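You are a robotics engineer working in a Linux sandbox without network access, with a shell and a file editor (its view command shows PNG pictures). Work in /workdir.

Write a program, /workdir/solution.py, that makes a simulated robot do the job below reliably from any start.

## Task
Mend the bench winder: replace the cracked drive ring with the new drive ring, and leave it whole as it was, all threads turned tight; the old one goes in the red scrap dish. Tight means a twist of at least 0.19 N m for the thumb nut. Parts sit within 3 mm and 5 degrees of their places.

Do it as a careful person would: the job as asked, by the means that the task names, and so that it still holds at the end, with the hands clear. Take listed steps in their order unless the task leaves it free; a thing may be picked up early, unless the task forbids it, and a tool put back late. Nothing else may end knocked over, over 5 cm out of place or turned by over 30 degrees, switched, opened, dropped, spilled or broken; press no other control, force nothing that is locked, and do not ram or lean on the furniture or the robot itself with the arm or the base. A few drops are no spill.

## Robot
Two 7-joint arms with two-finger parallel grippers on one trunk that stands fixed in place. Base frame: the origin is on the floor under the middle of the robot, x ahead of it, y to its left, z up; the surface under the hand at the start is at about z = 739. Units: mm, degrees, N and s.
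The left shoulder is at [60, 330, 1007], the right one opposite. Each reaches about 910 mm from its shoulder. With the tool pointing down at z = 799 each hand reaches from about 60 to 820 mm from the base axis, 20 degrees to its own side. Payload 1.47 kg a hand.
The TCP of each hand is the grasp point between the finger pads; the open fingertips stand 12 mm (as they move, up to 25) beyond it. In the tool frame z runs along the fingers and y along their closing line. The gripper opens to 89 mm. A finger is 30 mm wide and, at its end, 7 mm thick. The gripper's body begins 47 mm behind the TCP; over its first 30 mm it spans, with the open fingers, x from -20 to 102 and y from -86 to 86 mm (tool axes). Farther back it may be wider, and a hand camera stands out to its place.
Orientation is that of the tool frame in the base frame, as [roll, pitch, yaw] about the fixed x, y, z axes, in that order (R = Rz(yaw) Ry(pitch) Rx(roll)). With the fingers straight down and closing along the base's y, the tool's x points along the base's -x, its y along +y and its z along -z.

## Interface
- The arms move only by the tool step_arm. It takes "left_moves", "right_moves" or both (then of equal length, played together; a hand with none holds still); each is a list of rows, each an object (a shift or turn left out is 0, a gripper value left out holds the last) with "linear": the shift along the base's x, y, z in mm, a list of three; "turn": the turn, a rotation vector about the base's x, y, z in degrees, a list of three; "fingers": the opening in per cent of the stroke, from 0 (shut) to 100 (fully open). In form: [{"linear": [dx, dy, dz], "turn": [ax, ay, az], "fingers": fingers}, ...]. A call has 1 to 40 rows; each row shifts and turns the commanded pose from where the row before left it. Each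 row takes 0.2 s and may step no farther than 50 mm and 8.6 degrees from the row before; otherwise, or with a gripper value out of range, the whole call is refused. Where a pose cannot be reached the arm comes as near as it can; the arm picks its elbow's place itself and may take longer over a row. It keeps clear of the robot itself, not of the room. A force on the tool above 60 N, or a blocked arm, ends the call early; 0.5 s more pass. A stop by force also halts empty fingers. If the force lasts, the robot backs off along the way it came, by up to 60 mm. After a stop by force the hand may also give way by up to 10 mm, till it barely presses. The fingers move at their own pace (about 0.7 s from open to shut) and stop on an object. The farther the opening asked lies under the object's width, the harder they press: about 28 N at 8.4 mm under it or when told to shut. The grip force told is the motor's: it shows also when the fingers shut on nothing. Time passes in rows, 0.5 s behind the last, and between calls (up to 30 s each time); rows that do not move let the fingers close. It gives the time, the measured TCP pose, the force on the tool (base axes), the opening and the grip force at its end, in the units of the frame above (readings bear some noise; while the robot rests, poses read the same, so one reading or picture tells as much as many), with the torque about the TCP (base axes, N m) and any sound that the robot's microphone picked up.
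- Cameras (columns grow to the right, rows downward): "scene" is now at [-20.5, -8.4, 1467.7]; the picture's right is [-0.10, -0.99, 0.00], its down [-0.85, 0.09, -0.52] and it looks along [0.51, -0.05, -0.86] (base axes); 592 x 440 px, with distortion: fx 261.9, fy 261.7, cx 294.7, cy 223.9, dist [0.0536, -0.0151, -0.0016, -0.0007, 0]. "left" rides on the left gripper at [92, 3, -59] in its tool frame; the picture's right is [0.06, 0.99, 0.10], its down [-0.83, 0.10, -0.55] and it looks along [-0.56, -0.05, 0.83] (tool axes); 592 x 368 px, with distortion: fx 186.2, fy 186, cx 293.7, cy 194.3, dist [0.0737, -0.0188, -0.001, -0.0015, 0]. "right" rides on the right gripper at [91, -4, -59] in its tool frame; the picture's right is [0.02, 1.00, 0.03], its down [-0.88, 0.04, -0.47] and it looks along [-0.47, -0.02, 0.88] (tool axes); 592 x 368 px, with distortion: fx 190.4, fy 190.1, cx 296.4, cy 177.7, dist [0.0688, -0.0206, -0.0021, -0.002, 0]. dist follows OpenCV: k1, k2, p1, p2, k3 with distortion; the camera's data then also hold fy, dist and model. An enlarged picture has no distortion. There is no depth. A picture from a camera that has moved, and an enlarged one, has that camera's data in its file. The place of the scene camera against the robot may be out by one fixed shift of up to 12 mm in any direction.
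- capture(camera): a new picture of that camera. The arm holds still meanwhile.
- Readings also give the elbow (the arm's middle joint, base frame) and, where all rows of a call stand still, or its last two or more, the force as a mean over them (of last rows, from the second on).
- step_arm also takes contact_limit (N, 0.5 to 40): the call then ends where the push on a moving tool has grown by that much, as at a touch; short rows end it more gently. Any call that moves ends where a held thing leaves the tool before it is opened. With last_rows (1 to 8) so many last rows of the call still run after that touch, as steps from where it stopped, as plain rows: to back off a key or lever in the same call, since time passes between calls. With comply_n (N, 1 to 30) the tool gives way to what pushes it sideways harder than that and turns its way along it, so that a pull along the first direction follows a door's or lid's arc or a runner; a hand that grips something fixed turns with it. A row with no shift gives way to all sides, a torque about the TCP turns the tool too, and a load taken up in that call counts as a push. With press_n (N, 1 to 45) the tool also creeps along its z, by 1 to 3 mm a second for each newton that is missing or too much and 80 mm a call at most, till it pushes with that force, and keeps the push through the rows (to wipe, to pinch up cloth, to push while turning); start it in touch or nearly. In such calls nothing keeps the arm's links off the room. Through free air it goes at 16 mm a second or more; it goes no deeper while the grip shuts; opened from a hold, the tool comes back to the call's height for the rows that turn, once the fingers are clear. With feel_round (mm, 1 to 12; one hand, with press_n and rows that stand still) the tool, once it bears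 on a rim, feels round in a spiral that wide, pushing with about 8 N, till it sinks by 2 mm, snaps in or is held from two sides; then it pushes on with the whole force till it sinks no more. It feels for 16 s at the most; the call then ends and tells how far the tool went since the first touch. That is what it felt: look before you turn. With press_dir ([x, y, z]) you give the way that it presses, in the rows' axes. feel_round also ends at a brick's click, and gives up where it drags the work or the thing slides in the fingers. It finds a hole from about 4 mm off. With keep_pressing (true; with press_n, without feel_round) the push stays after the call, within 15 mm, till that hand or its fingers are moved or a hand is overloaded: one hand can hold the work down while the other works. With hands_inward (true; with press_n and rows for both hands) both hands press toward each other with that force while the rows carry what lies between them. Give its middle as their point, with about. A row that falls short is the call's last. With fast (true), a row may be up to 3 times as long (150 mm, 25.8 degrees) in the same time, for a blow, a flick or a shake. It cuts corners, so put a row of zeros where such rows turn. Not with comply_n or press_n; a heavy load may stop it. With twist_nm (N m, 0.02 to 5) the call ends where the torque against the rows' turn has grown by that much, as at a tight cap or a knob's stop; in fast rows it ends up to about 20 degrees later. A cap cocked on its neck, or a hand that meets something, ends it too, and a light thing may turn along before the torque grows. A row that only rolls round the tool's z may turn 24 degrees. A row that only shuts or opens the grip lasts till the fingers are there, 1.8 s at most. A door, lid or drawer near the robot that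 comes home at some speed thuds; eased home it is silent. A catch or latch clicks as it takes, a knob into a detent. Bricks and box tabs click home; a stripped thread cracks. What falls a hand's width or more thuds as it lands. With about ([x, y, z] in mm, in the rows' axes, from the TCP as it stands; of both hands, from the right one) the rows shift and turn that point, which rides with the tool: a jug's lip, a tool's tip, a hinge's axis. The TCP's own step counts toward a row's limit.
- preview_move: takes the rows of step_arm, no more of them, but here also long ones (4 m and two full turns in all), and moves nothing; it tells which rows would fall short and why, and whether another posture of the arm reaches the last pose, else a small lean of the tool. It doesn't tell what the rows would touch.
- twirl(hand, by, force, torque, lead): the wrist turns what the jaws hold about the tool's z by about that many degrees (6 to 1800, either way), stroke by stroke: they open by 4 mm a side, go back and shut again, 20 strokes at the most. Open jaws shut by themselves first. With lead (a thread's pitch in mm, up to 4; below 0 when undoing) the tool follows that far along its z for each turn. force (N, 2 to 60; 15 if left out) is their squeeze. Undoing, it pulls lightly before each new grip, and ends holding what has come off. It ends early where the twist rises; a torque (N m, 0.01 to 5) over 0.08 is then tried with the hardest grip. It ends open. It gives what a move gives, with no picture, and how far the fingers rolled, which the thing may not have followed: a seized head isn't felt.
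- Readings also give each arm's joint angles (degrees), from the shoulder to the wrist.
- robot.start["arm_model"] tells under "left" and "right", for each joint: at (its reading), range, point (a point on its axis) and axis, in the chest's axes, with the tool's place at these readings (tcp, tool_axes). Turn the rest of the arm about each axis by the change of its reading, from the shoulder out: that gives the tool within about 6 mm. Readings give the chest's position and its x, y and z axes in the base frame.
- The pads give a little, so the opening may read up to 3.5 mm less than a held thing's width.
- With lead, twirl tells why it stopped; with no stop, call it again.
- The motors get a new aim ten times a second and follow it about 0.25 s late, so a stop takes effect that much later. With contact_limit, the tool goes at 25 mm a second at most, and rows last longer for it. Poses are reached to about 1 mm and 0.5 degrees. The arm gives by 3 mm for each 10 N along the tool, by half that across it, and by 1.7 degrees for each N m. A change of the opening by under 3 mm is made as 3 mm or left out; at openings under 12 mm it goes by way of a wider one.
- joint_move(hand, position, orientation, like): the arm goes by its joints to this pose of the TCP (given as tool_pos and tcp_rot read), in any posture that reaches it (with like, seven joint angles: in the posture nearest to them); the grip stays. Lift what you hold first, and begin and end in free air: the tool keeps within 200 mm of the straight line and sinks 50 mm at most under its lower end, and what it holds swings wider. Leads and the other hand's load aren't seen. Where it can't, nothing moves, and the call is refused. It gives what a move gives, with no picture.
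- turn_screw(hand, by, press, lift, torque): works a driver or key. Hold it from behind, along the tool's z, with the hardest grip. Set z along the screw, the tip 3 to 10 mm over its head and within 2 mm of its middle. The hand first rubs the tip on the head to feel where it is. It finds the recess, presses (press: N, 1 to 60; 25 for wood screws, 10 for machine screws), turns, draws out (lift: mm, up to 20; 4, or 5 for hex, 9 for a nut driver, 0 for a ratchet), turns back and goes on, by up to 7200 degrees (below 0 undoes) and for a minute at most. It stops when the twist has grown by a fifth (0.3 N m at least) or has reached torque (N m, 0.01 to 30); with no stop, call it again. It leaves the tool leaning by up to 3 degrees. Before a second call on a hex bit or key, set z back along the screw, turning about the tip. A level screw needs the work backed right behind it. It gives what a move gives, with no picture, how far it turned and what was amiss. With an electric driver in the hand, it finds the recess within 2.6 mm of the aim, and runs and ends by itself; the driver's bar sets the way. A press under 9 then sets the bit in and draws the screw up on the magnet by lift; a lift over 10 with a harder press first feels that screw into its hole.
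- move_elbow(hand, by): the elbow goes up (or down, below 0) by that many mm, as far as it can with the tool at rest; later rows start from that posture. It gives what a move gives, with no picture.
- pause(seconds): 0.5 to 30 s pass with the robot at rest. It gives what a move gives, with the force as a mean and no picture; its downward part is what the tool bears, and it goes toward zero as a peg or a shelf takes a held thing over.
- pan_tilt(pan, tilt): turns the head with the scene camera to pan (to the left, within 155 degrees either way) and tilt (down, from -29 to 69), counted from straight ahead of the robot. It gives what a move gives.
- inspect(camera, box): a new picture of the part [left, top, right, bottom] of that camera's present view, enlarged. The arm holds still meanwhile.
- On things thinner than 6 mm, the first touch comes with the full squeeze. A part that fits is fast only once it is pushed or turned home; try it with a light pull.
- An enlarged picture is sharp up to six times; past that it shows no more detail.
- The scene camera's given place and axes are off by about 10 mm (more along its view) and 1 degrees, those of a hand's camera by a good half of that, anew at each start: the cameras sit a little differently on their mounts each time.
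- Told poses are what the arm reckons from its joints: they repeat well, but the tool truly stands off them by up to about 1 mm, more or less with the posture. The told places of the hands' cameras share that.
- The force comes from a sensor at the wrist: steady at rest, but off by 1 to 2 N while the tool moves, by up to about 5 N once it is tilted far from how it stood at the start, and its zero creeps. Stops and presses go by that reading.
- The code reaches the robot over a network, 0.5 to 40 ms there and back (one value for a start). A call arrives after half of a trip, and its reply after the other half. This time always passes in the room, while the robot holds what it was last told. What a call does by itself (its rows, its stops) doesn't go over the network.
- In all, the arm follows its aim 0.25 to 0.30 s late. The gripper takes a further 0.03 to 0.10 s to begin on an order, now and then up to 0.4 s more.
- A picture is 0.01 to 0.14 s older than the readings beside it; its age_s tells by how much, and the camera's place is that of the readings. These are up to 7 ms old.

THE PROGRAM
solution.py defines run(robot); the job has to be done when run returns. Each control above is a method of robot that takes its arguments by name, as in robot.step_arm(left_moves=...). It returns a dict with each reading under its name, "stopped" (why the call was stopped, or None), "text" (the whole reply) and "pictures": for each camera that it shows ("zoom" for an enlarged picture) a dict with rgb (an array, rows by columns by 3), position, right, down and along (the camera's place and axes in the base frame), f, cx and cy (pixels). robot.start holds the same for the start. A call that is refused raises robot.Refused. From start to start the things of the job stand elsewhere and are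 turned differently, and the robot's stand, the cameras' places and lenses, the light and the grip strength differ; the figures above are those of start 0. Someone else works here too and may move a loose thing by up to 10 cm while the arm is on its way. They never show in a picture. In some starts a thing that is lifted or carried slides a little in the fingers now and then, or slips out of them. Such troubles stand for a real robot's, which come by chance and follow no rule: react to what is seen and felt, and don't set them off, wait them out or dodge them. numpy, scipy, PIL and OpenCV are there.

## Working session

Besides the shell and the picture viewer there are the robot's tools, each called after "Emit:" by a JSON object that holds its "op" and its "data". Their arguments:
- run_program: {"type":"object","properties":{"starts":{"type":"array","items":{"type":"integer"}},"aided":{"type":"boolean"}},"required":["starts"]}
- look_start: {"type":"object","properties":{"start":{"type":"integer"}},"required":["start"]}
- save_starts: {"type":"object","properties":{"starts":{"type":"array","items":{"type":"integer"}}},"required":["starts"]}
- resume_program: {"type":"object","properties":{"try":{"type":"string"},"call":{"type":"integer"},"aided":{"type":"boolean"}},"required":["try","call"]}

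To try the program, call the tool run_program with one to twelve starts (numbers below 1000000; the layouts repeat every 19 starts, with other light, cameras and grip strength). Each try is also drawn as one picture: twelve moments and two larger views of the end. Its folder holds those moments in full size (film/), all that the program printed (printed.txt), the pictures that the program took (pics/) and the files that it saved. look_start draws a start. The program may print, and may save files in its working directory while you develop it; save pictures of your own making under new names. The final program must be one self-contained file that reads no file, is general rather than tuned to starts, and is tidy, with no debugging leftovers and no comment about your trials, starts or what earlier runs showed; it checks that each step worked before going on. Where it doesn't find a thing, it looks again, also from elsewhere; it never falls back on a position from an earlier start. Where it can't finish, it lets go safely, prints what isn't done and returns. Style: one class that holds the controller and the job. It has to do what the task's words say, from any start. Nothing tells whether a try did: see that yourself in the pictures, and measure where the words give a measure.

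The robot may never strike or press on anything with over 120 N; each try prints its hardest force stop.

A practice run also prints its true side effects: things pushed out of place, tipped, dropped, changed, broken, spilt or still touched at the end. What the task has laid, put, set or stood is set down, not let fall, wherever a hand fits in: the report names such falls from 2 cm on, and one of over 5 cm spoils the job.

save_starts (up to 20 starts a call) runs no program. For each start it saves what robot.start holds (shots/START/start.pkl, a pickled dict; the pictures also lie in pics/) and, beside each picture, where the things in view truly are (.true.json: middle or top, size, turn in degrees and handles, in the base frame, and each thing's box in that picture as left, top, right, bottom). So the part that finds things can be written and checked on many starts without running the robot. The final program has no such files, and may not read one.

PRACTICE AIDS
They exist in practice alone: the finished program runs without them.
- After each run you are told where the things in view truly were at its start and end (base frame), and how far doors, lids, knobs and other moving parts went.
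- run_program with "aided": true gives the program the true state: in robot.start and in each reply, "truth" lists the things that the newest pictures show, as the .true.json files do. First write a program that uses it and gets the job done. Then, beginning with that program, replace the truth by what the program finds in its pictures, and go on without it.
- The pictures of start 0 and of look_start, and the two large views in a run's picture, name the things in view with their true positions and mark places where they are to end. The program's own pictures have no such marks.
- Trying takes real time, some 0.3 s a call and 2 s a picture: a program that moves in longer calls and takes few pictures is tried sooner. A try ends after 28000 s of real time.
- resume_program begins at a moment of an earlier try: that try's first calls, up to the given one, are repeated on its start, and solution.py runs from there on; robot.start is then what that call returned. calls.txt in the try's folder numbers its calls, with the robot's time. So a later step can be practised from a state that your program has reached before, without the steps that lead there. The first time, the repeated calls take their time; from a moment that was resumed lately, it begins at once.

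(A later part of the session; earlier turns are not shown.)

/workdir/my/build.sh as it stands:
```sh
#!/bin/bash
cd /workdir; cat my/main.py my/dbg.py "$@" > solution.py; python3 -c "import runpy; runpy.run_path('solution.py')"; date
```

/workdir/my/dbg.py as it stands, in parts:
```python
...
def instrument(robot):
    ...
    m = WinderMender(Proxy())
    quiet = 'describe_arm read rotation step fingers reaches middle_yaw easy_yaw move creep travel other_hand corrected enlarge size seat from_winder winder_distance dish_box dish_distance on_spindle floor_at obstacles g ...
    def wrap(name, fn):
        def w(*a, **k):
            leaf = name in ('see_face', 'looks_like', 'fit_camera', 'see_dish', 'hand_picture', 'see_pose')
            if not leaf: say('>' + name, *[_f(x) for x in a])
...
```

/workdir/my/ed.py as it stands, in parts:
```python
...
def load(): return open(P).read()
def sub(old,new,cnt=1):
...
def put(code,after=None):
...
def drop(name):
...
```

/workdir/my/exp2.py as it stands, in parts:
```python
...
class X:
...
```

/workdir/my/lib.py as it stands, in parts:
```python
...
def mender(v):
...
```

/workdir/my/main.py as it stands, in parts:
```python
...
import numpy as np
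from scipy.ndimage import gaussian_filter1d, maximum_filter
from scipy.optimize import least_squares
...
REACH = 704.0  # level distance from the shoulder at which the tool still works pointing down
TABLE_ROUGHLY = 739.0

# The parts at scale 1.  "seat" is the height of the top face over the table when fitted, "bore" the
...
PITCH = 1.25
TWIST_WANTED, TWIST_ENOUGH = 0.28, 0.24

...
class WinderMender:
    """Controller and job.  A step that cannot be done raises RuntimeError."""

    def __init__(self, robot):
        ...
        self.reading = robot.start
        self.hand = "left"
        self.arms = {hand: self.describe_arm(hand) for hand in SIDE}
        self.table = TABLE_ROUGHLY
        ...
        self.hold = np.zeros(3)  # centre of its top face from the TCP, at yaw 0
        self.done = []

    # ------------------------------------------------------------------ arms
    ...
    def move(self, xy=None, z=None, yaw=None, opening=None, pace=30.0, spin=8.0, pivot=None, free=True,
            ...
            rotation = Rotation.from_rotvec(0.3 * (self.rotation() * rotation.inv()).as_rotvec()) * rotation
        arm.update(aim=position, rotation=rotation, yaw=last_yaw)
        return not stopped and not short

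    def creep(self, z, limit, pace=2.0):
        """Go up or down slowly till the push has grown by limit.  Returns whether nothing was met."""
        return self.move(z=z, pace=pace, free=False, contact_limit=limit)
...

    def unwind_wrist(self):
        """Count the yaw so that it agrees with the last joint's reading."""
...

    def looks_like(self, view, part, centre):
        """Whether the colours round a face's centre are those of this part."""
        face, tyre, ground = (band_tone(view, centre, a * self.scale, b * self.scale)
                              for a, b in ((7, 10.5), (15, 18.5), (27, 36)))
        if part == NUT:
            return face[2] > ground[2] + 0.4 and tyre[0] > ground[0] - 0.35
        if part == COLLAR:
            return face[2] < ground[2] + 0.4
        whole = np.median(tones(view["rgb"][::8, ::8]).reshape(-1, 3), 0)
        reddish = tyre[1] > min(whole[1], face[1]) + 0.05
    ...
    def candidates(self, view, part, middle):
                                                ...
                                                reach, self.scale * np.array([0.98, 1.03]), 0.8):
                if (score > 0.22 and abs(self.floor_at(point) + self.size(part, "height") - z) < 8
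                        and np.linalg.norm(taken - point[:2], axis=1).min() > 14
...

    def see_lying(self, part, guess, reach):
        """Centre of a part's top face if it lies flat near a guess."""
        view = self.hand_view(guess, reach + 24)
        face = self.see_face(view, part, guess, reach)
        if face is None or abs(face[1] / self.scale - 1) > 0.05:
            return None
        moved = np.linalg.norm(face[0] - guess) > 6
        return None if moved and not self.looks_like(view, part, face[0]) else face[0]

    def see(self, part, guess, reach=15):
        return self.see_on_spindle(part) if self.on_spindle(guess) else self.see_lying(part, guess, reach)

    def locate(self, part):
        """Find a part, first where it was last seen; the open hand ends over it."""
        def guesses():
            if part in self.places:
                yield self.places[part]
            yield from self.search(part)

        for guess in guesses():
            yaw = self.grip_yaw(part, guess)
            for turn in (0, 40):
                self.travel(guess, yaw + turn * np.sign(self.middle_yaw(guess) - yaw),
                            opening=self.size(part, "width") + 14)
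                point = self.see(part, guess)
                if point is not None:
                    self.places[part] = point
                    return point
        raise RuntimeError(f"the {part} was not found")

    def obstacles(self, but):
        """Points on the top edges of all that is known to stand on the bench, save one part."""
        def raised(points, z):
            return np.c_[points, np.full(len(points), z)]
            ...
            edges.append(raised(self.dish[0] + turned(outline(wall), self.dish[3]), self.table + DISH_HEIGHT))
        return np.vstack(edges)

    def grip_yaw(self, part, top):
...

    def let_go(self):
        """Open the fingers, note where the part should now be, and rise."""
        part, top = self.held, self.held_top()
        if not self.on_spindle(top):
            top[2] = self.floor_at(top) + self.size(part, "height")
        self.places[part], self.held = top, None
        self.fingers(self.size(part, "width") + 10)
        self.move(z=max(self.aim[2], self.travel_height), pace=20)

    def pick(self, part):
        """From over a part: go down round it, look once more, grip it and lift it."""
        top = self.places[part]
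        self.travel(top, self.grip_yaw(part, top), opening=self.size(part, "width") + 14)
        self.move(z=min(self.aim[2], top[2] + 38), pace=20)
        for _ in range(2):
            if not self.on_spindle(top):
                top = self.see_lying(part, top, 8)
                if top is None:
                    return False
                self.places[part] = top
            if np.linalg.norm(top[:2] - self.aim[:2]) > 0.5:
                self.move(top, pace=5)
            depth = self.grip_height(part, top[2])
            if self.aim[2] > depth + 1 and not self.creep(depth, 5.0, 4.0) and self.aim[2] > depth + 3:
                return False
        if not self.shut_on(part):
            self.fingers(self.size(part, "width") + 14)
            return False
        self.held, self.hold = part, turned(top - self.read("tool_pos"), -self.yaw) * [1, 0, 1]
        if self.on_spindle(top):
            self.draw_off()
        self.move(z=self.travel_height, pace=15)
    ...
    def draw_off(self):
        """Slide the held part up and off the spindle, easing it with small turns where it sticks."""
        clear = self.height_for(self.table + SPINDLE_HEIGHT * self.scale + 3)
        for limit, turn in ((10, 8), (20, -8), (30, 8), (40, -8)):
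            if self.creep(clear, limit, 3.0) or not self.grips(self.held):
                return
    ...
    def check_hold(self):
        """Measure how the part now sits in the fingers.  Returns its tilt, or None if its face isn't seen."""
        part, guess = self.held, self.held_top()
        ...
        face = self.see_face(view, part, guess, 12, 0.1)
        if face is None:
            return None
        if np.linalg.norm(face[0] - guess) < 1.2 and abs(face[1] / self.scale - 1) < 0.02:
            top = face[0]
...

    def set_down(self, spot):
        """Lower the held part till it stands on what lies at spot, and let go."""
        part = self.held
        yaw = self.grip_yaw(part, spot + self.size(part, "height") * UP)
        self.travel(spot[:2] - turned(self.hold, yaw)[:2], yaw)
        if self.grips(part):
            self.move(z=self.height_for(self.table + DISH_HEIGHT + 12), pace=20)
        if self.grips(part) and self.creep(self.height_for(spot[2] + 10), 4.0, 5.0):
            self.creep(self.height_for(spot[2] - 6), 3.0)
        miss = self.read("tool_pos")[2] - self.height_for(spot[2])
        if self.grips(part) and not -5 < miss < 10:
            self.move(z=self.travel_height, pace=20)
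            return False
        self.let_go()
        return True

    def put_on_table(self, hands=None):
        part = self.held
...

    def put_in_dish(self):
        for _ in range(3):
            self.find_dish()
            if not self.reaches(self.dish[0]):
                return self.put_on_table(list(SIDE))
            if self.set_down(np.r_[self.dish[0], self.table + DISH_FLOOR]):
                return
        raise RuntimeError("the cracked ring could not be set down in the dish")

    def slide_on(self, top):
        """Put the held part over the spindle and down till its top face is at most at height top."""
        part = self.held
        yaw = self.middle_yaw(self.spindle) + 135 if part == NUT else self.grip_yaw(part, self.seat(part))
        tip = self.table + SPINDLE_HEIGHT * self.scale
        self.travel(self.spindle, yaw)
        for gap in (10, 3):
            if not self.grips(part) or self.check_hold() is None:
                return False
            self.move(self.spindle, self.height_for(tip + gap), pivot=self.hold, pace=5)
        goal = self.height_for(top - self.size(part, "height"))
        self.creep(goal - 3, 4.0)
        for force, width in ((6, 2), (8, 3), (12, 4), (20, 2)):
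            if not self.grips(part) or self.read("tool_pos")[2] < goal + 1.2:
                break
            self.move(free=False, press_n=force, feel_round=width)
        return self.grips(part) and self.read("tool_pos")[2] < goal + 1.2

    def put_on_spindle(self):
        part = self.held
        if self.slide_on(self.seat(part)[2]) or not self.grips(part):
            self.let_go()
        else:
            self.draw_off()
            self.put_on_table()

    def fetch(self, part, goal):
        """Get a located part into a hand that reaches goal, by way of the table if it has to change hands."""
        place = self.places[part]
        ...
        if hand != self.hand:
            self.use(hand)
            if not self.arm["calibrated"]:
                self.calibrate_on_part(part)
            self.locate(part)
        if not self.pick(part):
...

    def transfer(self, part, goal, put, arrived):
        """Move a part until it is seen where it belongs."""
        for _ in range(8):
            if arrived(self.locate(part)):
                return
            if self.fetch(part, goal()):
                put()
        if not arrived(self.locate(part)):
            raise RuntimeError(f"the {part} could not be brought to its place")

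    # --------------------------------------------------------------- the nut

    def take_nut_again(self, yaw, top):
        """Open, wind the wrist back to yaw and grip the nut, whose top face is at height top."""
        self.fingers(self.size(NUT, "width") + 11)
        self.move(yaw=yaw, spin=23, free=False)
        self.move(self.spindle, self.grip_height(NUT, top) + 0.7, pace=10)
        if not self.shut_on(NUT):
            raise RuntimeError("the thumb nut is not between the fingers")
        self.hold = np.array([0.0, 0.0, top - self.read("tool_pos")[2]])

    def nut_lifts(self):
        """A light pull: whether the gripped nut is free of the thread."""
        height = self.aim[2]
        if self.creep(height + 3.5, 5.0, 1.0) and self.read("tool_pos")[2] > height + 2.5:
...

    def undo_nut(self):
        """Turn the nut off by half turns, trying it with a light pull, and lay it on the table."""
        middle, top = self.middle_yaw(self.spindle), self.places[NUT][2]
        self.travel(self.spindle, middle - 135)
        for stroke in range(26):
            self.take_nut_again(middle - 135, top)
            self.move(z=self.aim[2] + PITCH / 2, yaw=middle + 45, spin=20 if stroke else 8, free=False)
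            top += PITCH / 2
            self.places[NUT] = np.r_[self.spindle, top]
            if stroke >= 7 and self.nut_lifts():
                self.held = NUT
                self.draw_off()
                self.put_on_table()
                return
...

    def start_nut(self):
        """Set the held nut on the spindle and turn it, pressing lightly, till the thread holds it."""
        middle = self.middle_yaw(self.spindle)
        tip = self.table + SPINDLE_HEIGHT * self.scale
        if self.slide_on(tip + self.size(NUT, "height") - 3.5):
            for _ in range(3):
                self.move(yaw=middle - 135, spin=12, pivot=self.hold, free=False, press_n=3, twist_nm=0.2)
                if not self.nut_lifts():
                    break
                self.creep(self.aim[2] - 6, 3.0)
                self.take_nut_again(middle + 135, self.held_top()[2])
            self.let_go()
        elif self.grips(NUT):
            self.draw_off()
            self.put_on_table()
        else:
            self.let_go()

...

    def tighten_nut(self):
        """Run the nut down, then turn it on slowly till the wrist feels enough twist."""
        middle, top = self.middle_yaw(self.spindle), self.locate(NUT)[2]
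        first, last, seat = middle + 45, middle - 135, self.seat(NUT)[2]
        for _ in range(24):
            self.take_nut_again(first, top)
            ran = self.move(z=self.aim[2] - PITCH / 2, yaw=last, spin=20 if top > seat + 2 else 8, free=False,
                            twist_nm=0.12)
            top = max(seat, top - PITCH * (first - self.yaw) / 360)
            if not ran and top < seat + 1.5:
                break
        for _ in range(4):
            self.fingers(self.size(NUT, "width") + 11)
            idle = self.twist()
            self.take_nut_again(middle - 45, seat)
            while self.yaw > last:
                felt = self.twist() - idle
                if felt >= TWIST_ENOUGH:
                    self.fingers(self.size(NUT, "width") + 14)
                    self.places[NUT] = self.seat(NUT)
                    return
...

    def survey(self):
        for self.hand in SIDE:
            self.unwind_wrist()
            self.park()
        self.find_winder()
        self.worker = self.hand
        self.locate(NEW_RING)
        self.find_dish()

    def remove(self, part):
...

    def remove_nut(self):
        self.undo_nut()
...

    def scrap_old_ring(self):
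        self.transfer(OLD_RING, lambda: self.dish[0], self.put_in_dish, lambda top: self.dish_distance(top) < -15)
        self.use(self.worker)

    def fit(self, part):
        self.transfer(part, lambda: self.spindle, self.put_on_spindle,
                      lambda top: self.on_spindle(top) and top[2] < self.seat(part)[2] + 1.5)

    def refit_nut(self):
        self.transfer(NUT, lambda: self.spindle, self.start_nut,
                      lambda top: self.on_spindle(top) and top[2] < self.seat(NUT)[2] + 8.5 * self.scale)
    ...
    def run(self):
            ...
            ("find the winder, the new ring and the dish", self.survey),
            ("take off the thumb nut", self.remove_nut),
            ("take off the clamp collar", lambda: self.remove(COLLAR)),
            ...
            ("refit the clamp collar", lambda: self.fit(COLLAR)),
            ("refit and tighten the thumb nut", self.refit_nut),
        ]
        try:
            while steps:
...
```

View /workdir/my/a.png

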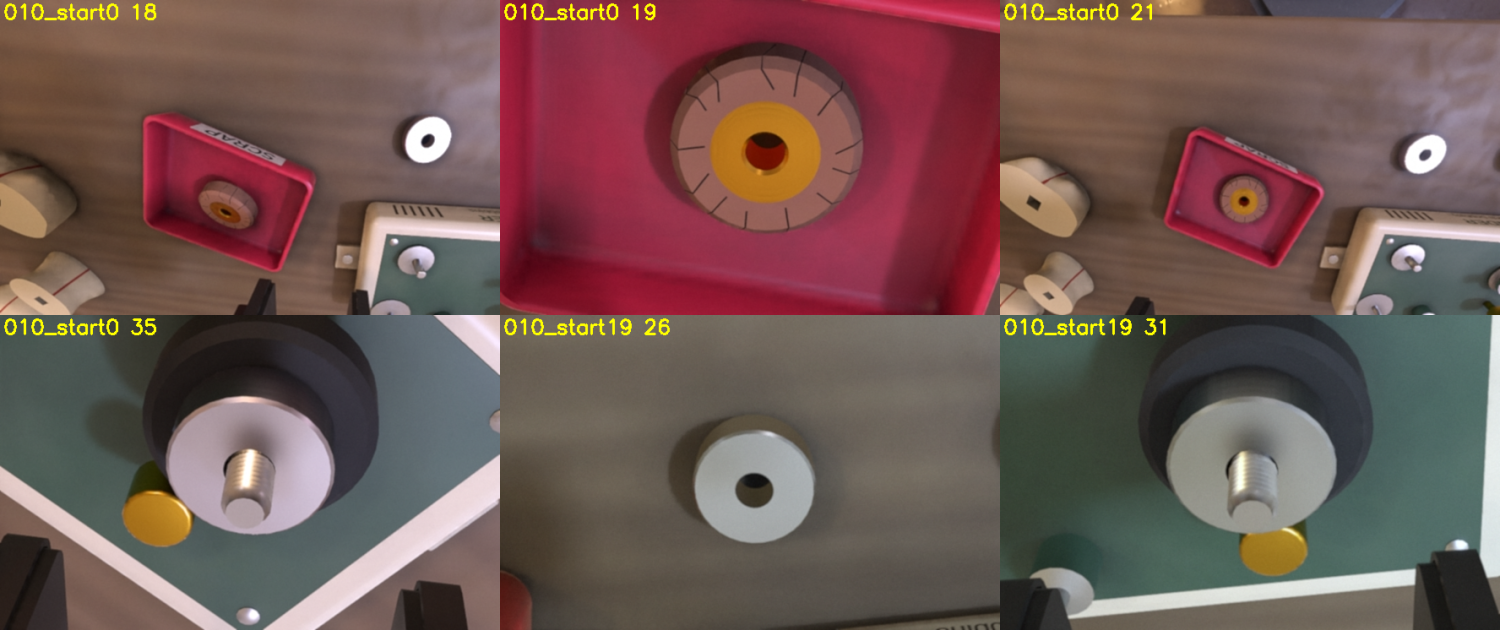

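```bash
cd /workdir && cat > my/tonestat.py <<'E'
import sys; sys.path.insert(0,'/workdir/my')
from lib import *
import json,os
rows={p:[] for p in PARTS}
for f in sorted(glob.glob('/workdir/runs/0*/views.pkl')):
    run=f.split('/')[-2]
    try: V=views(run)
    except Exception as e: continue
    for i,v in enumerate(V):
        if v['spindle'] is None: continue
        for p in PARTS:
            t=v['T'].get(p)
            if not t or t['tilt']>5 and t['tilt']<175: continue
            c=np.array([*t['centre'][:2],t['foot_top_z'][1]])
            if c[2]>v['table']+25 or not in_view(v['view'],c+circle(24,12)@LEVEL).all(): continue
            sh=PARTS[p]
            fc=find_circles(v['view'],c,(sh['bore']-.4,*sh['rims']),4,v['scale']*np.array([.98,1.03]),.8)
            if not fc or fc[0][0]<.25: continue
            c=fc[0][1]; s=v['scale']
            face,tyre,ground=(band_tone(v['view'],c,a*s,b*s) for a,b in((7,10.5),(15,18.5),(25,30)))
            rows[p].append((run,i,fc[0][0],*face,*tyre,*ground))
for p,R in rows.items():
    print(p,len(R))
    A=np.array([r[2:] for r in R]); runs=np.array([r[0].split('start')[1] for r in R])
    for name,X in (('score',A[:,:1]),('face',A[:,1:4]),('tyre',A[:,4:7]),('tyre-face',A[:,4:7]-A[:,1:4]),('face-gr',A[:,1:4]-A[:,7:]),('tyre-gr',A[:,4:7]-A[:,7:])):
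        print('  %-10s'%name,*[np.percentile(X[:,k],[0,3,50,97,100]) for k in range(X.shape[1])])
E
python3 my/tonestat.py; python3 - <<'E'
import json,glob
print([ [t['tilt'] for t in (lambda d: d if isinstance(d,list) else d['things'])(json.load(open(f))) if t['name']=='new drive ring'] for f in sorted(glob.glob('/workdir/shots/*/pics/*scene.true.json'))])
E
```

```text
thumb nut 52
  score      [0.55 0.85 0.92 0.96 0.96]
  face       [4.24 4.41 4.75 5.02 5.16] [0.09 0.13 0.24 0.51 0.56] [0.78 0.91 1.31 2.12 2.85]
  tyre       [3.99 4.07 4.53 4.73 4.76] [0.04 0.05 0.18 0.28 0.35] [0.07 0.09 0.28 0.47 0.53]
  tyre-face  [-0.61 -0.58 -0.2   0.09  0.15] [-0.31 -0.27 -0.09 -0.01  0.01] [-2.4  -1.78 -1.01 -0.69 -0.62]
  face-gr    [-0.36 -0.21  0.06  0.53  0.59] [-0.01  0.01  0.1   0.3   0.34] [0.65 0.69 1.04 1.8  2.44]
  tyre-gr    [-0.27 -0.26 -0.13  0.06  0.07] [-0.02 -0.01  0.01  0.05  0.06] [-0.04 -0.03  0.01  0.13  0.17]
clamp collar 24
  score      [0.86 0.87 0.92 0.95 0.96]
  face       [4.92 4.96 5.21 5.56 5.56] [-0.03 -0.03  0.03  0.21  0.21] [-0.02 -0.01  0.1   0.19  0.2 ]
  tyre       [4.26 4.28 4.5  4.83 4.88] [-0.01  0.05  0.18  0.28  0.28] [-0.06 -0.05  0.27  0.38  0.42]
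  tyre-face  [-0.93 -0.88 -0.69 -0.58 -0.58] [0.02 0.03 0.11 0.17 0.17] [-0.05 -0.05  0.16  0.26  0.27]
  face-gr    [0.43 0.43 0.59 1.05 1.06] [-0.18 -0.18 -0.11 -0.03 -0.02] [-0.27 -0.27 -0.15 -0.01 -0.01]
  tyre-gr    [-0.2  -0.18 -0.09  0.25  0.29] [-0.03 -0.03  0.    0.05  0.05] [-0.07 -0.06  0.01  0.09  0.09]
cracked drive ring 22
  score      [0.54 0.66 0.81 0.89 0.9 ]
  face       [4.17 4.17 4.6  5.18 5.21] [0.03 0.05 0.29 0.43 0.44] [0.77 0.88 1.42 2.27 2.47]
  tyre       [4.1  4.2  4.73 4.92 4.99] [0.22 0.23 0.32 0.41 0.41] [0.13 0.22 0.37 0.59 0.6 ]
  tyre-face  [-0.48 -0.41  0.07  0.48  0.6 ] [-0.04 -0.04  0.02  0.2   0.22] [-2.03 -1.79 -1.13 -0.62 -0.57]
  face-gr    [-0.57 -0.45  0.07  0.43  0.56] [-0.66 -0.64  0.03  0.14  0.15] [0.41 0.42 1.26 1.86 2.08]
  tyre-gr    [-0.5  -0.32  0.05  0.38  0.41] [-0.69 -0.66  0.09  0.16  0.16] [-0.38 -0.35  0.07  0.2   0.23]
new drive ring 51
  score      [0.29 0.75 0.87 0.93 0.93]
  face       [3.85 4.32 4.8  5.56 5.56] [-0.01  0.    0.22  0.39  0.41] [-0.01 -0.    1.03  1.87  1.92]
  tyre       [3.67 3.68 4.2  4.5  4.61] [-0.07 -0.06  0.    0.15  0.17] [-0.18 -0.13  0.    0.16  0.18]
  tyre-face  [-1.19 -1.13 -0.56 -0.24 -0.05] [-0.34 -0.3  -0.21 -0.    0.04] [-1.81 -1.73 -1.   -0.02  0.03]
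  face-gr    [-0.59 -0.38  0.13  0.84  0.94] [-0.14 -0.02  0.11  0.18  0.19] [-0.15  0.03  0.78  1.53  1.6 ]
  tyre-gr    [-0.99 -0.84 -0.44 -0.16 -0.09] [-0.17 -0.17 -0.11 -0.02  0.01] [-0.33 -0.31 -0.23 -0.04  0.02]
[[0], [0], [0], [0], [0], [0], [0], [0], [0], [0], [0], [0], [0], [0], [0], [0], [0], [0], [0], [0]]
```

```bash
cd /workdir && python3 my/lib.py 3 560 010_start0:0 010_start6:0 010_start11:0 010_start15:0 010_start18:0 010_start19:0
```

```text
(no output)
```

View /workdir/my/a.png

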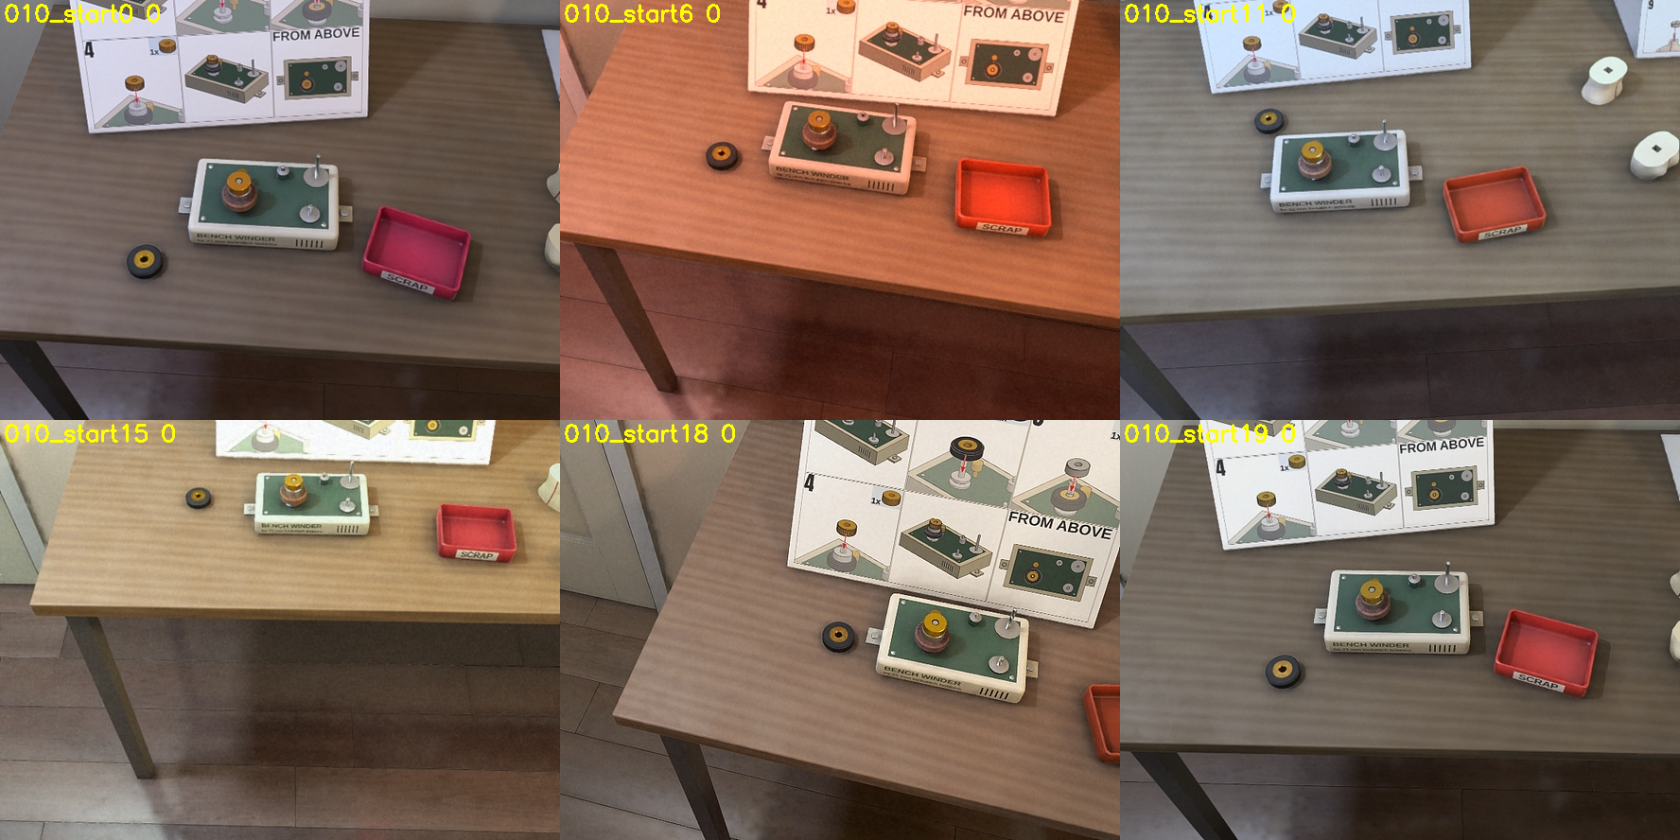

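```bash
cd /workdir && cat > my/t2.py <<'E'
import sys; sys.path.insert(0,'/workdir/my')
from lib import *
from scipy.ndimage import median_filter
def crack(view,c,s):
    pts=np.array([c+circle(r*s,360)@LEVEL for r in np.linspace(15.5,18.5,5)])
    L=tones(sample(view,pts))[...,0]
    d=median_filter(L,(1,21),mode='wrap')-L
    return np.percentile(d,96)
out={OLD_RING:[],NEW_RING:[]}; fp={p:[] for p in PARTS}; tp={p:[] for p in PARTS}
for f in sorted(glob.glob('/workdir/runs/0*/views.pkl')):
    run=f.split('/')[-2]
    V=views(run)
    for i,v in enumerate(V):
        if v['spindle'] is None: continue
        for p in out:
            t=v['T'].get(p)
            if not t: continue
            c=np.array([*t['centre'][:2],t['foot_top_z'][1]])
            if c[2]>v['table']+25 or 'see_lying' not in v['by'] or not in_view(v['view'],c+circle(24,12)@LEVEL).all(): continue
            m=mender(v); fa=m.see_face(v['view'],p,c,4)
            if fa: out[p].append(round(float(crack(v['view'],fa[0],fa[1])),2))
        if 'views_round' in v['by']:
            for p in (NUT,NEW_RING):
                sh=PARTS[p]; z=v['table']+sh['height']*v['scale']
                for sc,pt,_ in find_circles(v['view'],np.r_[v['args'][0][:2],z],(sh['bore']-.4,*sh['rims']),260,v['scale']*np.array([.98,1.03]),.8)[:8]:
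                    near=[n for n,t in v['T'].items() if n in PARTS and np.linalg.norm(at_height(v['view'],pt,t['foot_top_z'][1])[:2]-t['centre'][:2])<8]
                    same=near and (near[0] in (NUT,COLLAR))==(p==NUT)
                    (tp if same else fp)[p].append((round(sc,2),run[4:],i,near[:1],pt[:2].round().tolist()))
print(out)
for p in (NUT,NEW_RING):
    print(p,'TP',sorted(x[0] for x in tp[p])); print('FP',sorted(fp[p],reverse=True)[:10])
E
python3 my/t2.py
```

```text
{'cracked drive ring': [0.37, 0.4, 0.38, 0.46, 0.36, 0.5, 0.45, 0.43, 0.49, 0.5, 0.51, 0.55, 0.51, 0.56, 0.35], 'new drive ring': [0.04, 0.04, 0.03, 0.03, 0.02, 0.04, 0.04, 0.04, 0.04, 0.06, 0.06, 0.04, 0.04, 0.07, 0.07, 0.02, 0.02, 0.02, 0.02, 0.03, 0.03, 0.05, 0.05, 0.04]}
thumb nut TP [0.33, 0.34, 0.37, 0.39, 0.39, 0.4, 0.4, 0.42, 0.44, 0.44, 0.44, 0.47, 0.51, 0.51, 0.53, 0.85, 0.86, 0.87, 0.89, 0.89, 0.91, 0.92, 0.92, 0.93, 0.93, 0.94, 0.94, 0.94, 0.94, 0.94, 0.94, 0.94, 0.94, 0.95, 0.95, 0.95, 0.95, 0.95, 0.95, 0.95, 0.95, 0.95, 0.95, 0.96, 0.96]
FP [(0.97, 'start19', 30, ['new drive ring'], [389.0, 196.0]), (0.97, 'start19', 16, ['new drive ring'], [389.0, 196.0]), (0.95, 'start0', 9, ['new drive ring'], [389.0, 197.0]), (0.94, 'start19', 33, ['new drive ring'], [388.0, 197.0]), (0.93, 'start19', 21, ['new drive ring'], [388.0, 197.0]), (0.93, 'start15', 35, ['new drive ring'], [719.0, 201.0]), (0.93, 'start15', 27, ['new drive ring'], [719.0, 201.0]), (0.92, 'start18', 9, ['new drive ring'], [455.0, 44.0]), (0.92, 'start15', 9, ['new drive ring'], [720.0, 201.0]), (0.91, 'start15', 31, ['new drive ring'], [719.0, 201.0])]
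new drive ring TP [0.22, 0.23, 0.26, 0.26, 0.27, 0.27, 0.27, 0.28, 0.29, 0.3, 0.31, 0.42, 0.46, 0.63, 0.72, 0.73, 0.78, 0.79, 0.79, 0.79, 0.8, 0.81, 0.82, 0.85, 0.85, 0.86, 0.86, 0.87, 0.87, 0.88, 0.88, 0.89, 0.89, 0.89, 0.89, 0.89, 0.89, 0.89, 0.89, 0.89, 0.9, 0.93, 0.93]
FP [(0.86, 'start19', 47, [], [392.0, 205.0]), (0.77, 'start15', 32, ['thumb nut'], [609.0, 38.0]), (0.77, 'start15', 22, ['thumb nut'], [609.0, 38.0]), (0.74, 'start11', 21, ['thumb nut'], [402.0, 137.0]), (0.73, 'start15', 31, ['thumb nut'], [610.0, 38.0]), (0.73, 'start15', 17, ['thumb nut'], [610.0, 38.0]), (0.73, 'start11', 33, ['thumb nut'], [402.0, 137.0]), (0.7, 'start15', 36, ['thumb nut'], [610.0, 37.0]), (0.69, 'start19', 33, ['thumb nut'], [374.0, 71.0]), (0.69, 'start19', 21, ['thumb nut'], [374.0, 71.0])]
```

```bash
cd /workdir && cp my/main.py my/main_v1.py && cat > /tmp/e1.py <<'E'
import sys; sys.path.insert(0,'/workdir/my')
from ed import *
sub("from scipy.ndimage import gaussian_filter1d, maximum_filter","from scipy.ndimage import gaussian_filter1d, maximum_filter, median_filter")
sub("TABLE_ROUGHLY = 739.0\n","ELBOW_UP = [-56, -45, 0, 125, 0, 95, -140]  # joint angles of a parked arm from which all its reach is open\nTABLE_ROUGHLY = 739.0\n")
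sub("TWIST_WANTED, TWIST_ENOUGH = 0.28, 0.24","TWIST_WANTED, TWIST_ENOUGH = 0.27, 0.21")
sub("        self.done = []\n","""        self.fallen = set()  # parts that left the fingers before they were set down
        self.bumps = []  # points where the fingertips met something unforeseen
""")
sub('''        self.hand = "left"
''','''        self.hand = self.worker = "left"  # the hand in use, and the one that works at the spindle
''')
sub('''        arm.update(aim=position, rotation=rotation, yaw=last_yaw)
''','''        arm.update(aim=position, rotation=rotation, yaw=last_yaw)
        if self.held and not self.grips(self.held):
            self.fallen.add(self.held)
            raise InterruptedError(f"the {self.let_go()} slipped out of the fingers")
''')
sub('''    """Controller and job.  A step that cannot be done raises RuntimeError."""''',
'''    """Controller and job.  RuntimeError: a step cannot be done.  InterruptedError: a held part was lost."""''')
drop('unwind_wrist')
put('''
    def ready_arm(self, hand):
        """Unwind the wrist, park the arm and bring its elbow up."""
        self.hand = hand
        by_joint = self.middle_yaw(self.aim) + SIDE[hand] * self.read("joint angles")[6]
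        self.arm["yaw"] = by_joint + wrapped(self.yaw - by_joint)
        if abs(self.yaw) > 180:
            self.move(yaw=self.middle_yaw(self.aim), spin=20)
        self.park()
        try:
            self.reading = self.robot.joint_move(hand=hand, position=self.aim.tolist(), like=ELBOW_UP,
                                                 orientation=[180, 0, float(wrapped(180 + self.yaw))])
        except self.robot.Refused as refusal:
            print(f"The {hand} arm keeps its posture: {refusal}")
''',after='park')
put('''
    def looks_like(self, view, part, centre):
        """Whether the colours round a face's centre suit this part: a steel face, or a brass one."""
        face, ground = (band_tone(view, centre, a * self.scale, b * self.scale) for a, b in ((7, 10.5), (27, 36)))
        whole = np.median(tones(view["rgb"][::8, ::8]).reshape(-1, 3), 0)
        brass = face[2] > min(ground[2], whole[2]) + 0.4
        glare = face[0] > 5.35
        return not brass if part == COLLAR else brass or glare
''')
put('''
    def cracked(self, view, centre):
        """Whether thin dark lines cross the tyre of a ring seen from near."""
        band = np.array([centre + circle(r * self.scale, 360) @ LEVEL for r in np.linspace(15.5, 18.5, 5)])
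        lightness = tones(sample(view, band))[..., 0]
        return np.percentile(median_filter(lightness, (1, 21), mode="wrap") - lightness, 96) > 0.16
''',after='looks_like')
sub("if (score > 0.22 and abs(","if (score > 0.35 and abs(")
put('''
    def see_lying(self, part, guess, reach):
        """Centre of a part's top face if it lies flat near a guess."""
        view = self.hand_view(guess, reach + 24)
        face = self.see_face(view, part, guess, reach)
        if face is None or abs(face[1] / self.scale - 1) > 0.05:
            return None
        top = face[0]
        if part in self.places and np.linalg.norm(top - self.places[part]) < 12:
            return top
        if PARTS[part] is RING:
            return top if self.cracked(view, top) == (part == OLD_RING) else None
        return top if self.looks_like(view, part, top) else None
''')
drop('see')
put('''
    def locate(self, part):
        """Find a part, first where it was last seen; the open hand ends over it."""
        def guesses():
            if part in self.places:
                yield self.places[part]
            if part in self.fallen:
                yield self.seat(part)
            yield from self.search(part)

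        for guess in guesses():
            yaw, _ = self.best_grip(part, guess)
            for turn in (0, 40):
                self.travel(guess, yaw + turn * np.sign(self.middle_yaw(guess) - yaw),
                            opening=self.size(part, "width") + 14)
                point = self.see_on_spindle(part) if self.on_spindle(guess) else self.see_lying(part, guess, 15)
                if point is not None:
                    self.places[part] = point
                    return point
        raise RuntimeError(f"the {part} was not found")
''')
sub("        return np.vstack(edges)\n","        return np.vstack(edges + self.bumps)\n")
drop('grip_yaw')
put('''
    def best_grip(self, part, top, shifts=(0,)):
        """The yaw, and the hand's shift along the fingers' width, that leave most room round a part at top."""
        points = self.obstacles(part) - top + (self.size(part, "height") - 2) * UP
        points = points[np.linalg.norm(points[:, :2], axis=1) > 6]
        half = self.size(part, "width") / 2 + 6
        hand = ((0, (-15, 15, -half - 8, half + 8)), (16, (-15, 15, -half - 15, half + 15)),
                (40, (-18, 18, -half - 42, half + 42)), (66, (-104, 22, -half - 42, half + 42)))

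        def merit(grip):
            yaw, shift = grip
            local = turned(points, -yaw) - [shift, 0, 0]
            room = min(box_distance(local[local[:, 2] > above], box).min(initial=10.0) for above, box in hand)
            return room + 2 * min(room, 2.0) - 0.02 * abs(yaw) - 1.1 * abs(shift)

        yaws = self.middle_yaw(top) + np.arange(-156, 157, 4)
        return max(((yaw, shift) for yaw in yaws[np.abs(wrapped(yaws)) <= 115] for shift in shifts), key=merit)
''',after='obstacles')
put('''
    def let_go(self):
        """Open the fingers, note where the part should now be, and rise.  Returns the part."""
        part, top = self.held, self.held_top()
        if not self.on_spindle(top):
            top[2] = self.floor_at(top) + self.size(part, "height")
        self.places[part], self.held = top, None
        self.fingers(self.size(part, "width") + 10)
        self.move(z=max(self.aim[2], self.travel_height), pace=20)
        return part
''')
put('''
    def straddle(self, part):
        """Bring the open fingers down round a part, looking once more on the way."""
        top, opening = self.places[part], self.size(part, "width") + 12
        yaw, shift = self.best_grip(part, top, (0,) if self.on_spindle(top) else (0, -3, 3, -6, 6))
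        aside = turned([shift, 0, 0], yaw)
        self.travel(top + aside, yaw, opening=opening)
        clear = self.on_spindle(top) or self.creep(top[2] + 38, 5.0, 5.0)
        if clear:
            top = top if self.on_spindle(top) else self.see_lying(part, top, 8)
            if top is None:
                return False
            self.places[part] = top
            if np.linalg.norm((top + aside - self.aim)[:2]) > 0.5 and not self.move(top + aside, pace=5):
                return False
            depth = self.grip_height(part, top[2])
            clear = self.creep(depth, 5.0, 4.0) or self.aim[2] < depth + 3
        if not clear:
            tips = [[x, y * (opening / 2 + 3), 2 - fingertip(opening)] for x in (-10, 10) for y in (-1, 1)]
            self.bumps.append(self.aim + turned(tips, yaw))
        return clear
''',after='let_go')
put('''
    def pick(self, part):
        """Grip a located part and lift it clear."""
        if part == NUT and self.on_spindle(self.places[NUT]):
            self.undo_nut()
        elif self.straddle(part) and self.shut_on(part):
            self.hold = turned(self.places[part] - self.read("tool_pos"), -self.yaw) * [1, 0, 1]
        else:
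            self.fingers(self.size(part, "width") + 12)
            return False
        self.held, self.bumps = part, []
        self.fallen.discard(part)
        if self.on_spindle(self.places[part]):
            self.draw_off()
        self.move(z=self.travel_height, pace=15)
        return True
''')
sub("if self.creep(clear, limit, 3.0) or not self.grips(self.held):","if self.creep(clear, limit, 3.0):")
put('''
    def set_down(self, spot):
        """Lower the held part till it stands on what lies at spot, and let go."""
        yaw, _ = self.best_grip(self.held, spot + self.size(self.held, "height") * UP)
        self.check_hold()
        if not self.travel(spot[:2] - turned(self.hold, yaw)[:2], yaw):
            return False
        self.move(z=self.height_for(self.table + DISH_HEIGHT + 16), pace=20)
        if self.creep(self.height_for(spot[2] + 10), 4.0, 5.0):
            self.creep(self.height_for(spot[2] - 9), 3.0)
        self.check_hold()
        if self.read("tool_pos")[2] > self.height_for(spot[2] + 10):
            self.move(z=self.travel_height, pace=20)
            return False
        self.let_go()
        return True
''')
put('''
    def put_in_dish(self):
        for _ in range(2):
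            self.find_dish()
            if self.reaches(self.dish[0]) and self.set_down(np.r_[self.dish[0], self.table + DISH_FLOOR]):
                return
        self.put_on_table(list(SIDE))
        self.use(self.other_hand(), OLD_RING)
''')
put('''
    def use(self, hand, part):
        """Change hands; a hand that has not worked yet is calibrated on a part that lies on the table."""
        if hand != self.hand:
            self.park()
            self.hand = hand
        if not self.arm["calibrated"]:
            self.calibrate_on_part(part)
''')
put('''
    def slide_on(self, top):
        """Put the held part over the spindle and down till its top face is at most at height top."""
        part = self.held
        yaw = self.middle_yaw(self.spindle) + 135 if part == NUT else self.best_grip(part, self.seat(part))[0]
        tip = self.table + SPINDLE_HEIGHT * self.scale
        self.travel(self.spindle, yaw)
        for gap in (12, 3):
            if not self.check_hold():
                return False
            self.move(self.spindle, self.height_for(tip + gap), pivot=self.hold, pace=5)
        self.creep(self.height_for(top - self.size(part, "height") - 3), 4.0)
        for force, width in ((6, 2), (8, 3), (12, 4), (20, 2)):
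            if self.held_top()[2] > top + 1.2:
                self.move(free=False, press_n=force, feel_round=width)
        return self.held_top()[2] <= top + 1.2
''')
put('''
    def put_on_spindle(self):
        """Let the held part go on its seat, or else lay it aside to be taken afresh."""
        seat = self.seat(self.held)[2]
        if self.slide_on(seat) or self.held_top()[2] < seat + 9:
            self.let_go()
        else:
            self.draw_off()
            self.put_on_table()
''')
sub('''        """Measure how the part now sits in the fingers.  Returns its tilt, or None if its face isn't seen."""''','''        """Measure how the part now sits in the fingers.  Returns whether its face is seen, and level."""''')
sub('''        if face is None:
            return None
        if np.linalg.norm(face[0] - guess) < 1.2''','''        if face is None:
            return False
        if np.linalg.norm(face[0] - guess) < 1.2''')
sub('''-self.yaw)
        return 0.0
''','''-self.yaw)
        return True
''')
sub('''        clear = self.height_for(self.table + SPINDLE_HEIGHT * self.scale + 3)
''','''        clear = max(self.aim[2] + 1, self.height_for(self.table + SPINDLE_HEIGHT * self.scale + 3))
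''')
sub('''            self.use(hand)
            if not self.arm["calibrated"]:
                self.calibrate_on_part(part)
''','''            self.use(hand, part)
''')
put('''
    def transfer(self, part, goal, put, arrived):
        """Move a part until it is seen where it belongs; one that fell there is taken again and set down."""
        for tries_left in range(9, -1, -1):
            if arrived(self.locate(part)) and (part not in self.fallen or tries_left < 4):
                return
            try:
                if tries_left and self.fetch(part, goal()):
                    put()
            except InterruptedError as slip:
                print(f"Looking again: {slip}.")
        raise RuntimeError(f"the {part} could not be brought to its place")
''')
put('''
    def take_nut_again(self, yaw, top):
        """Open, wind the wrist back to yaw and grip the nut, whose top face is at height top."""
        self.held = None
        self.fingers(self.size(NUT, "width") + 11)
        self.move(yaw=yaw, spin=23, free=False)
        self.move(self.spindle, self.grip_height(NUT, top) + 0.7, pace=10)
        if not self.shut_on(NUT):
            raise RuntimeError("the thumb nut is not between the fingers")
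        self.hold = np.array([0.0, 0.0, top - self.read("tool_pos")[2]])
        self.places[NUT] = np.r_[self.spindle, top]
''')
put('''
    def undo_nut(self):
        """Turn the nut off by half turns, till a light pull shows that it is free."""
        middle, top = self.middle_yaw(self.spindle), self.places[NUT][2]
        self.travel(self.spindle, middle - 135)
        for stroke in range(26):
            self.take_nut_again(middle - 135, top)
            self.move(z=self.aim[2] + PITCH / 2, yaw=middle + 45, spin=20 if stroke else 8, free=False)
            top += PITCH / 2
            if top > self.seat(NUT)[2] + 4.5 and self.nut_lifts():
                return
        raise RuntimeError("the thumb nut does not come off")
''')
put('''
    def start_nut(self):
        """Set the held nut on the spindle and turn it, pressing lightly, till the thread holds it."""
        middle = self.middle_yaw(self.spindle)
        tip = self.table + SPINDLE_HEIGHT * self.scale
        if not self.slide_on(tip + self.size(NUT, "height") - 3.5):
            self.draw_off()
            return self.put_on_table()
        for _ in range(3):
            self.move(yaw=middle - 135, pivot=self.hold, free=False, press_n=3, twist_nm=0.2)
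            if not self.nut_lifts():
                break
            self.creep(self.aim[2] - 6, 3.0)
            self.take_nut_again(middle + 135, self.held_top()[2])
            self.held = NUT
        self.let_go()
''')
drop('twist')
put('''
    def nip_nut(self):
        """Turn the nut on in small steps with the hardest grip.  Returns the twist that three readings reached."""
        self.fingers(self.size(NUT, "width") + 11)
        idle = self.read("moment")[2]
        self.take_nut_again(self.middle_yaw(self.spindle) - 45, self.seat(NUT)[2])
        self.fingers(0)
        twists = [0.0, 0.0]
        for step in range(36):
            self.move(yaw=self.yaw - 2, free=False)
            twists = sorted(twists + [self.read("moment")[2] - idle])
            if twists[-3] >= TWIST_WANTED or (step > 10 and twists[-1] < 0.1):
                break
        self.fingers(self.size(NUT, "width") + 11)
        return twists[-3]
''',after='start_nut')
put('''
    def tighten_nut(self):
        """Run the nut down by half turns till it resists, then tighten it by the wrist's torque reading."""
        middle, top, seat = self.middle_yaw(self.spindle), self.places[NUT][2], self.seat(NUT)[2]
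        wanted = TWIST_WANTED
        for _ in range(30):
            near = top < seat + 2
            self.take_nut_again(middle + 45, max(top, seat))
            ran = self.move(z=self.aim[2] - PITCH / 2, yaw=middle - 135, spin=6 if near else 20, free=False,
                            twist_nm=0.12 if near else 0.2)
            top -= PITCH * (middle + 45 - self.yaw) / 360
            if near and (not ran or top < seat - 1.5):
                twist = self.nip_nut()
                if twist >= wanted:
                    print(f"The thumb nut took a twist of {twist:.2f} N m.")
                    return
                if twist > 0.1:
                    wanted = max(TWIST_ENOUGH, wanted - 0.03)
        raise RuntimeError("the thumb nut does not get tight")
''')
put('''
    def survey(self):
        for hand in SIDE:
            self.ready_arm(hand)
        self.find_winder()
        self.worker = self.hand
        self.locate(NEW_RING)
        self.find_dish()
''')
drop('remove_nut')
sub('self.remove_nut),','lambda: self.remove(NUT)),')
put('''
    def in_dish(self, top):
        if not self.on_spindle(top):
            self.find_dish()
        return self.dish_distance(top) < -15
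''',after='remove')
put('''
    def scrap_old_ring(self):
        self.transfer(OLD_RING, lambda: self.dish[0], self.put_in_dish, self.in_dish)
''')
put('''
    def fit(self, part):
        self.use(self.worker, part)
        self.transfer(part, lambda: self.spindle, self.put_on_spindle,
                      lambda top: self.on_spindle(top) and top[2] < self.seat(part)[2] + 1.5)
''')
sub('''            ("refit and tighten the thumb nut", self.refit_nut),
''','''            ("refit and tighten the thumb nut", self.refit_nut),
            ("see that the cracked ring is still in the dish", self.scrap_old_ring),
''')
E
python3 /tmp/e1.py && sed -i 's/grip_yaw hand_room/hand_room use/' my/dbg.py && sed -i "s/'see_face', 'looks_like',/'see_face', 'looks_like', 'best_grip', 'cracked',/" my/dbg.py && grep -n "grip_yaw\|self.see(" my/main.py; python3 -m pyflakes my/main.py; nproc; my/build.sh
```

```text
2
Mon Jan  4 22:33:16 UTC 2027
python3.13: No module named pyflakes
```

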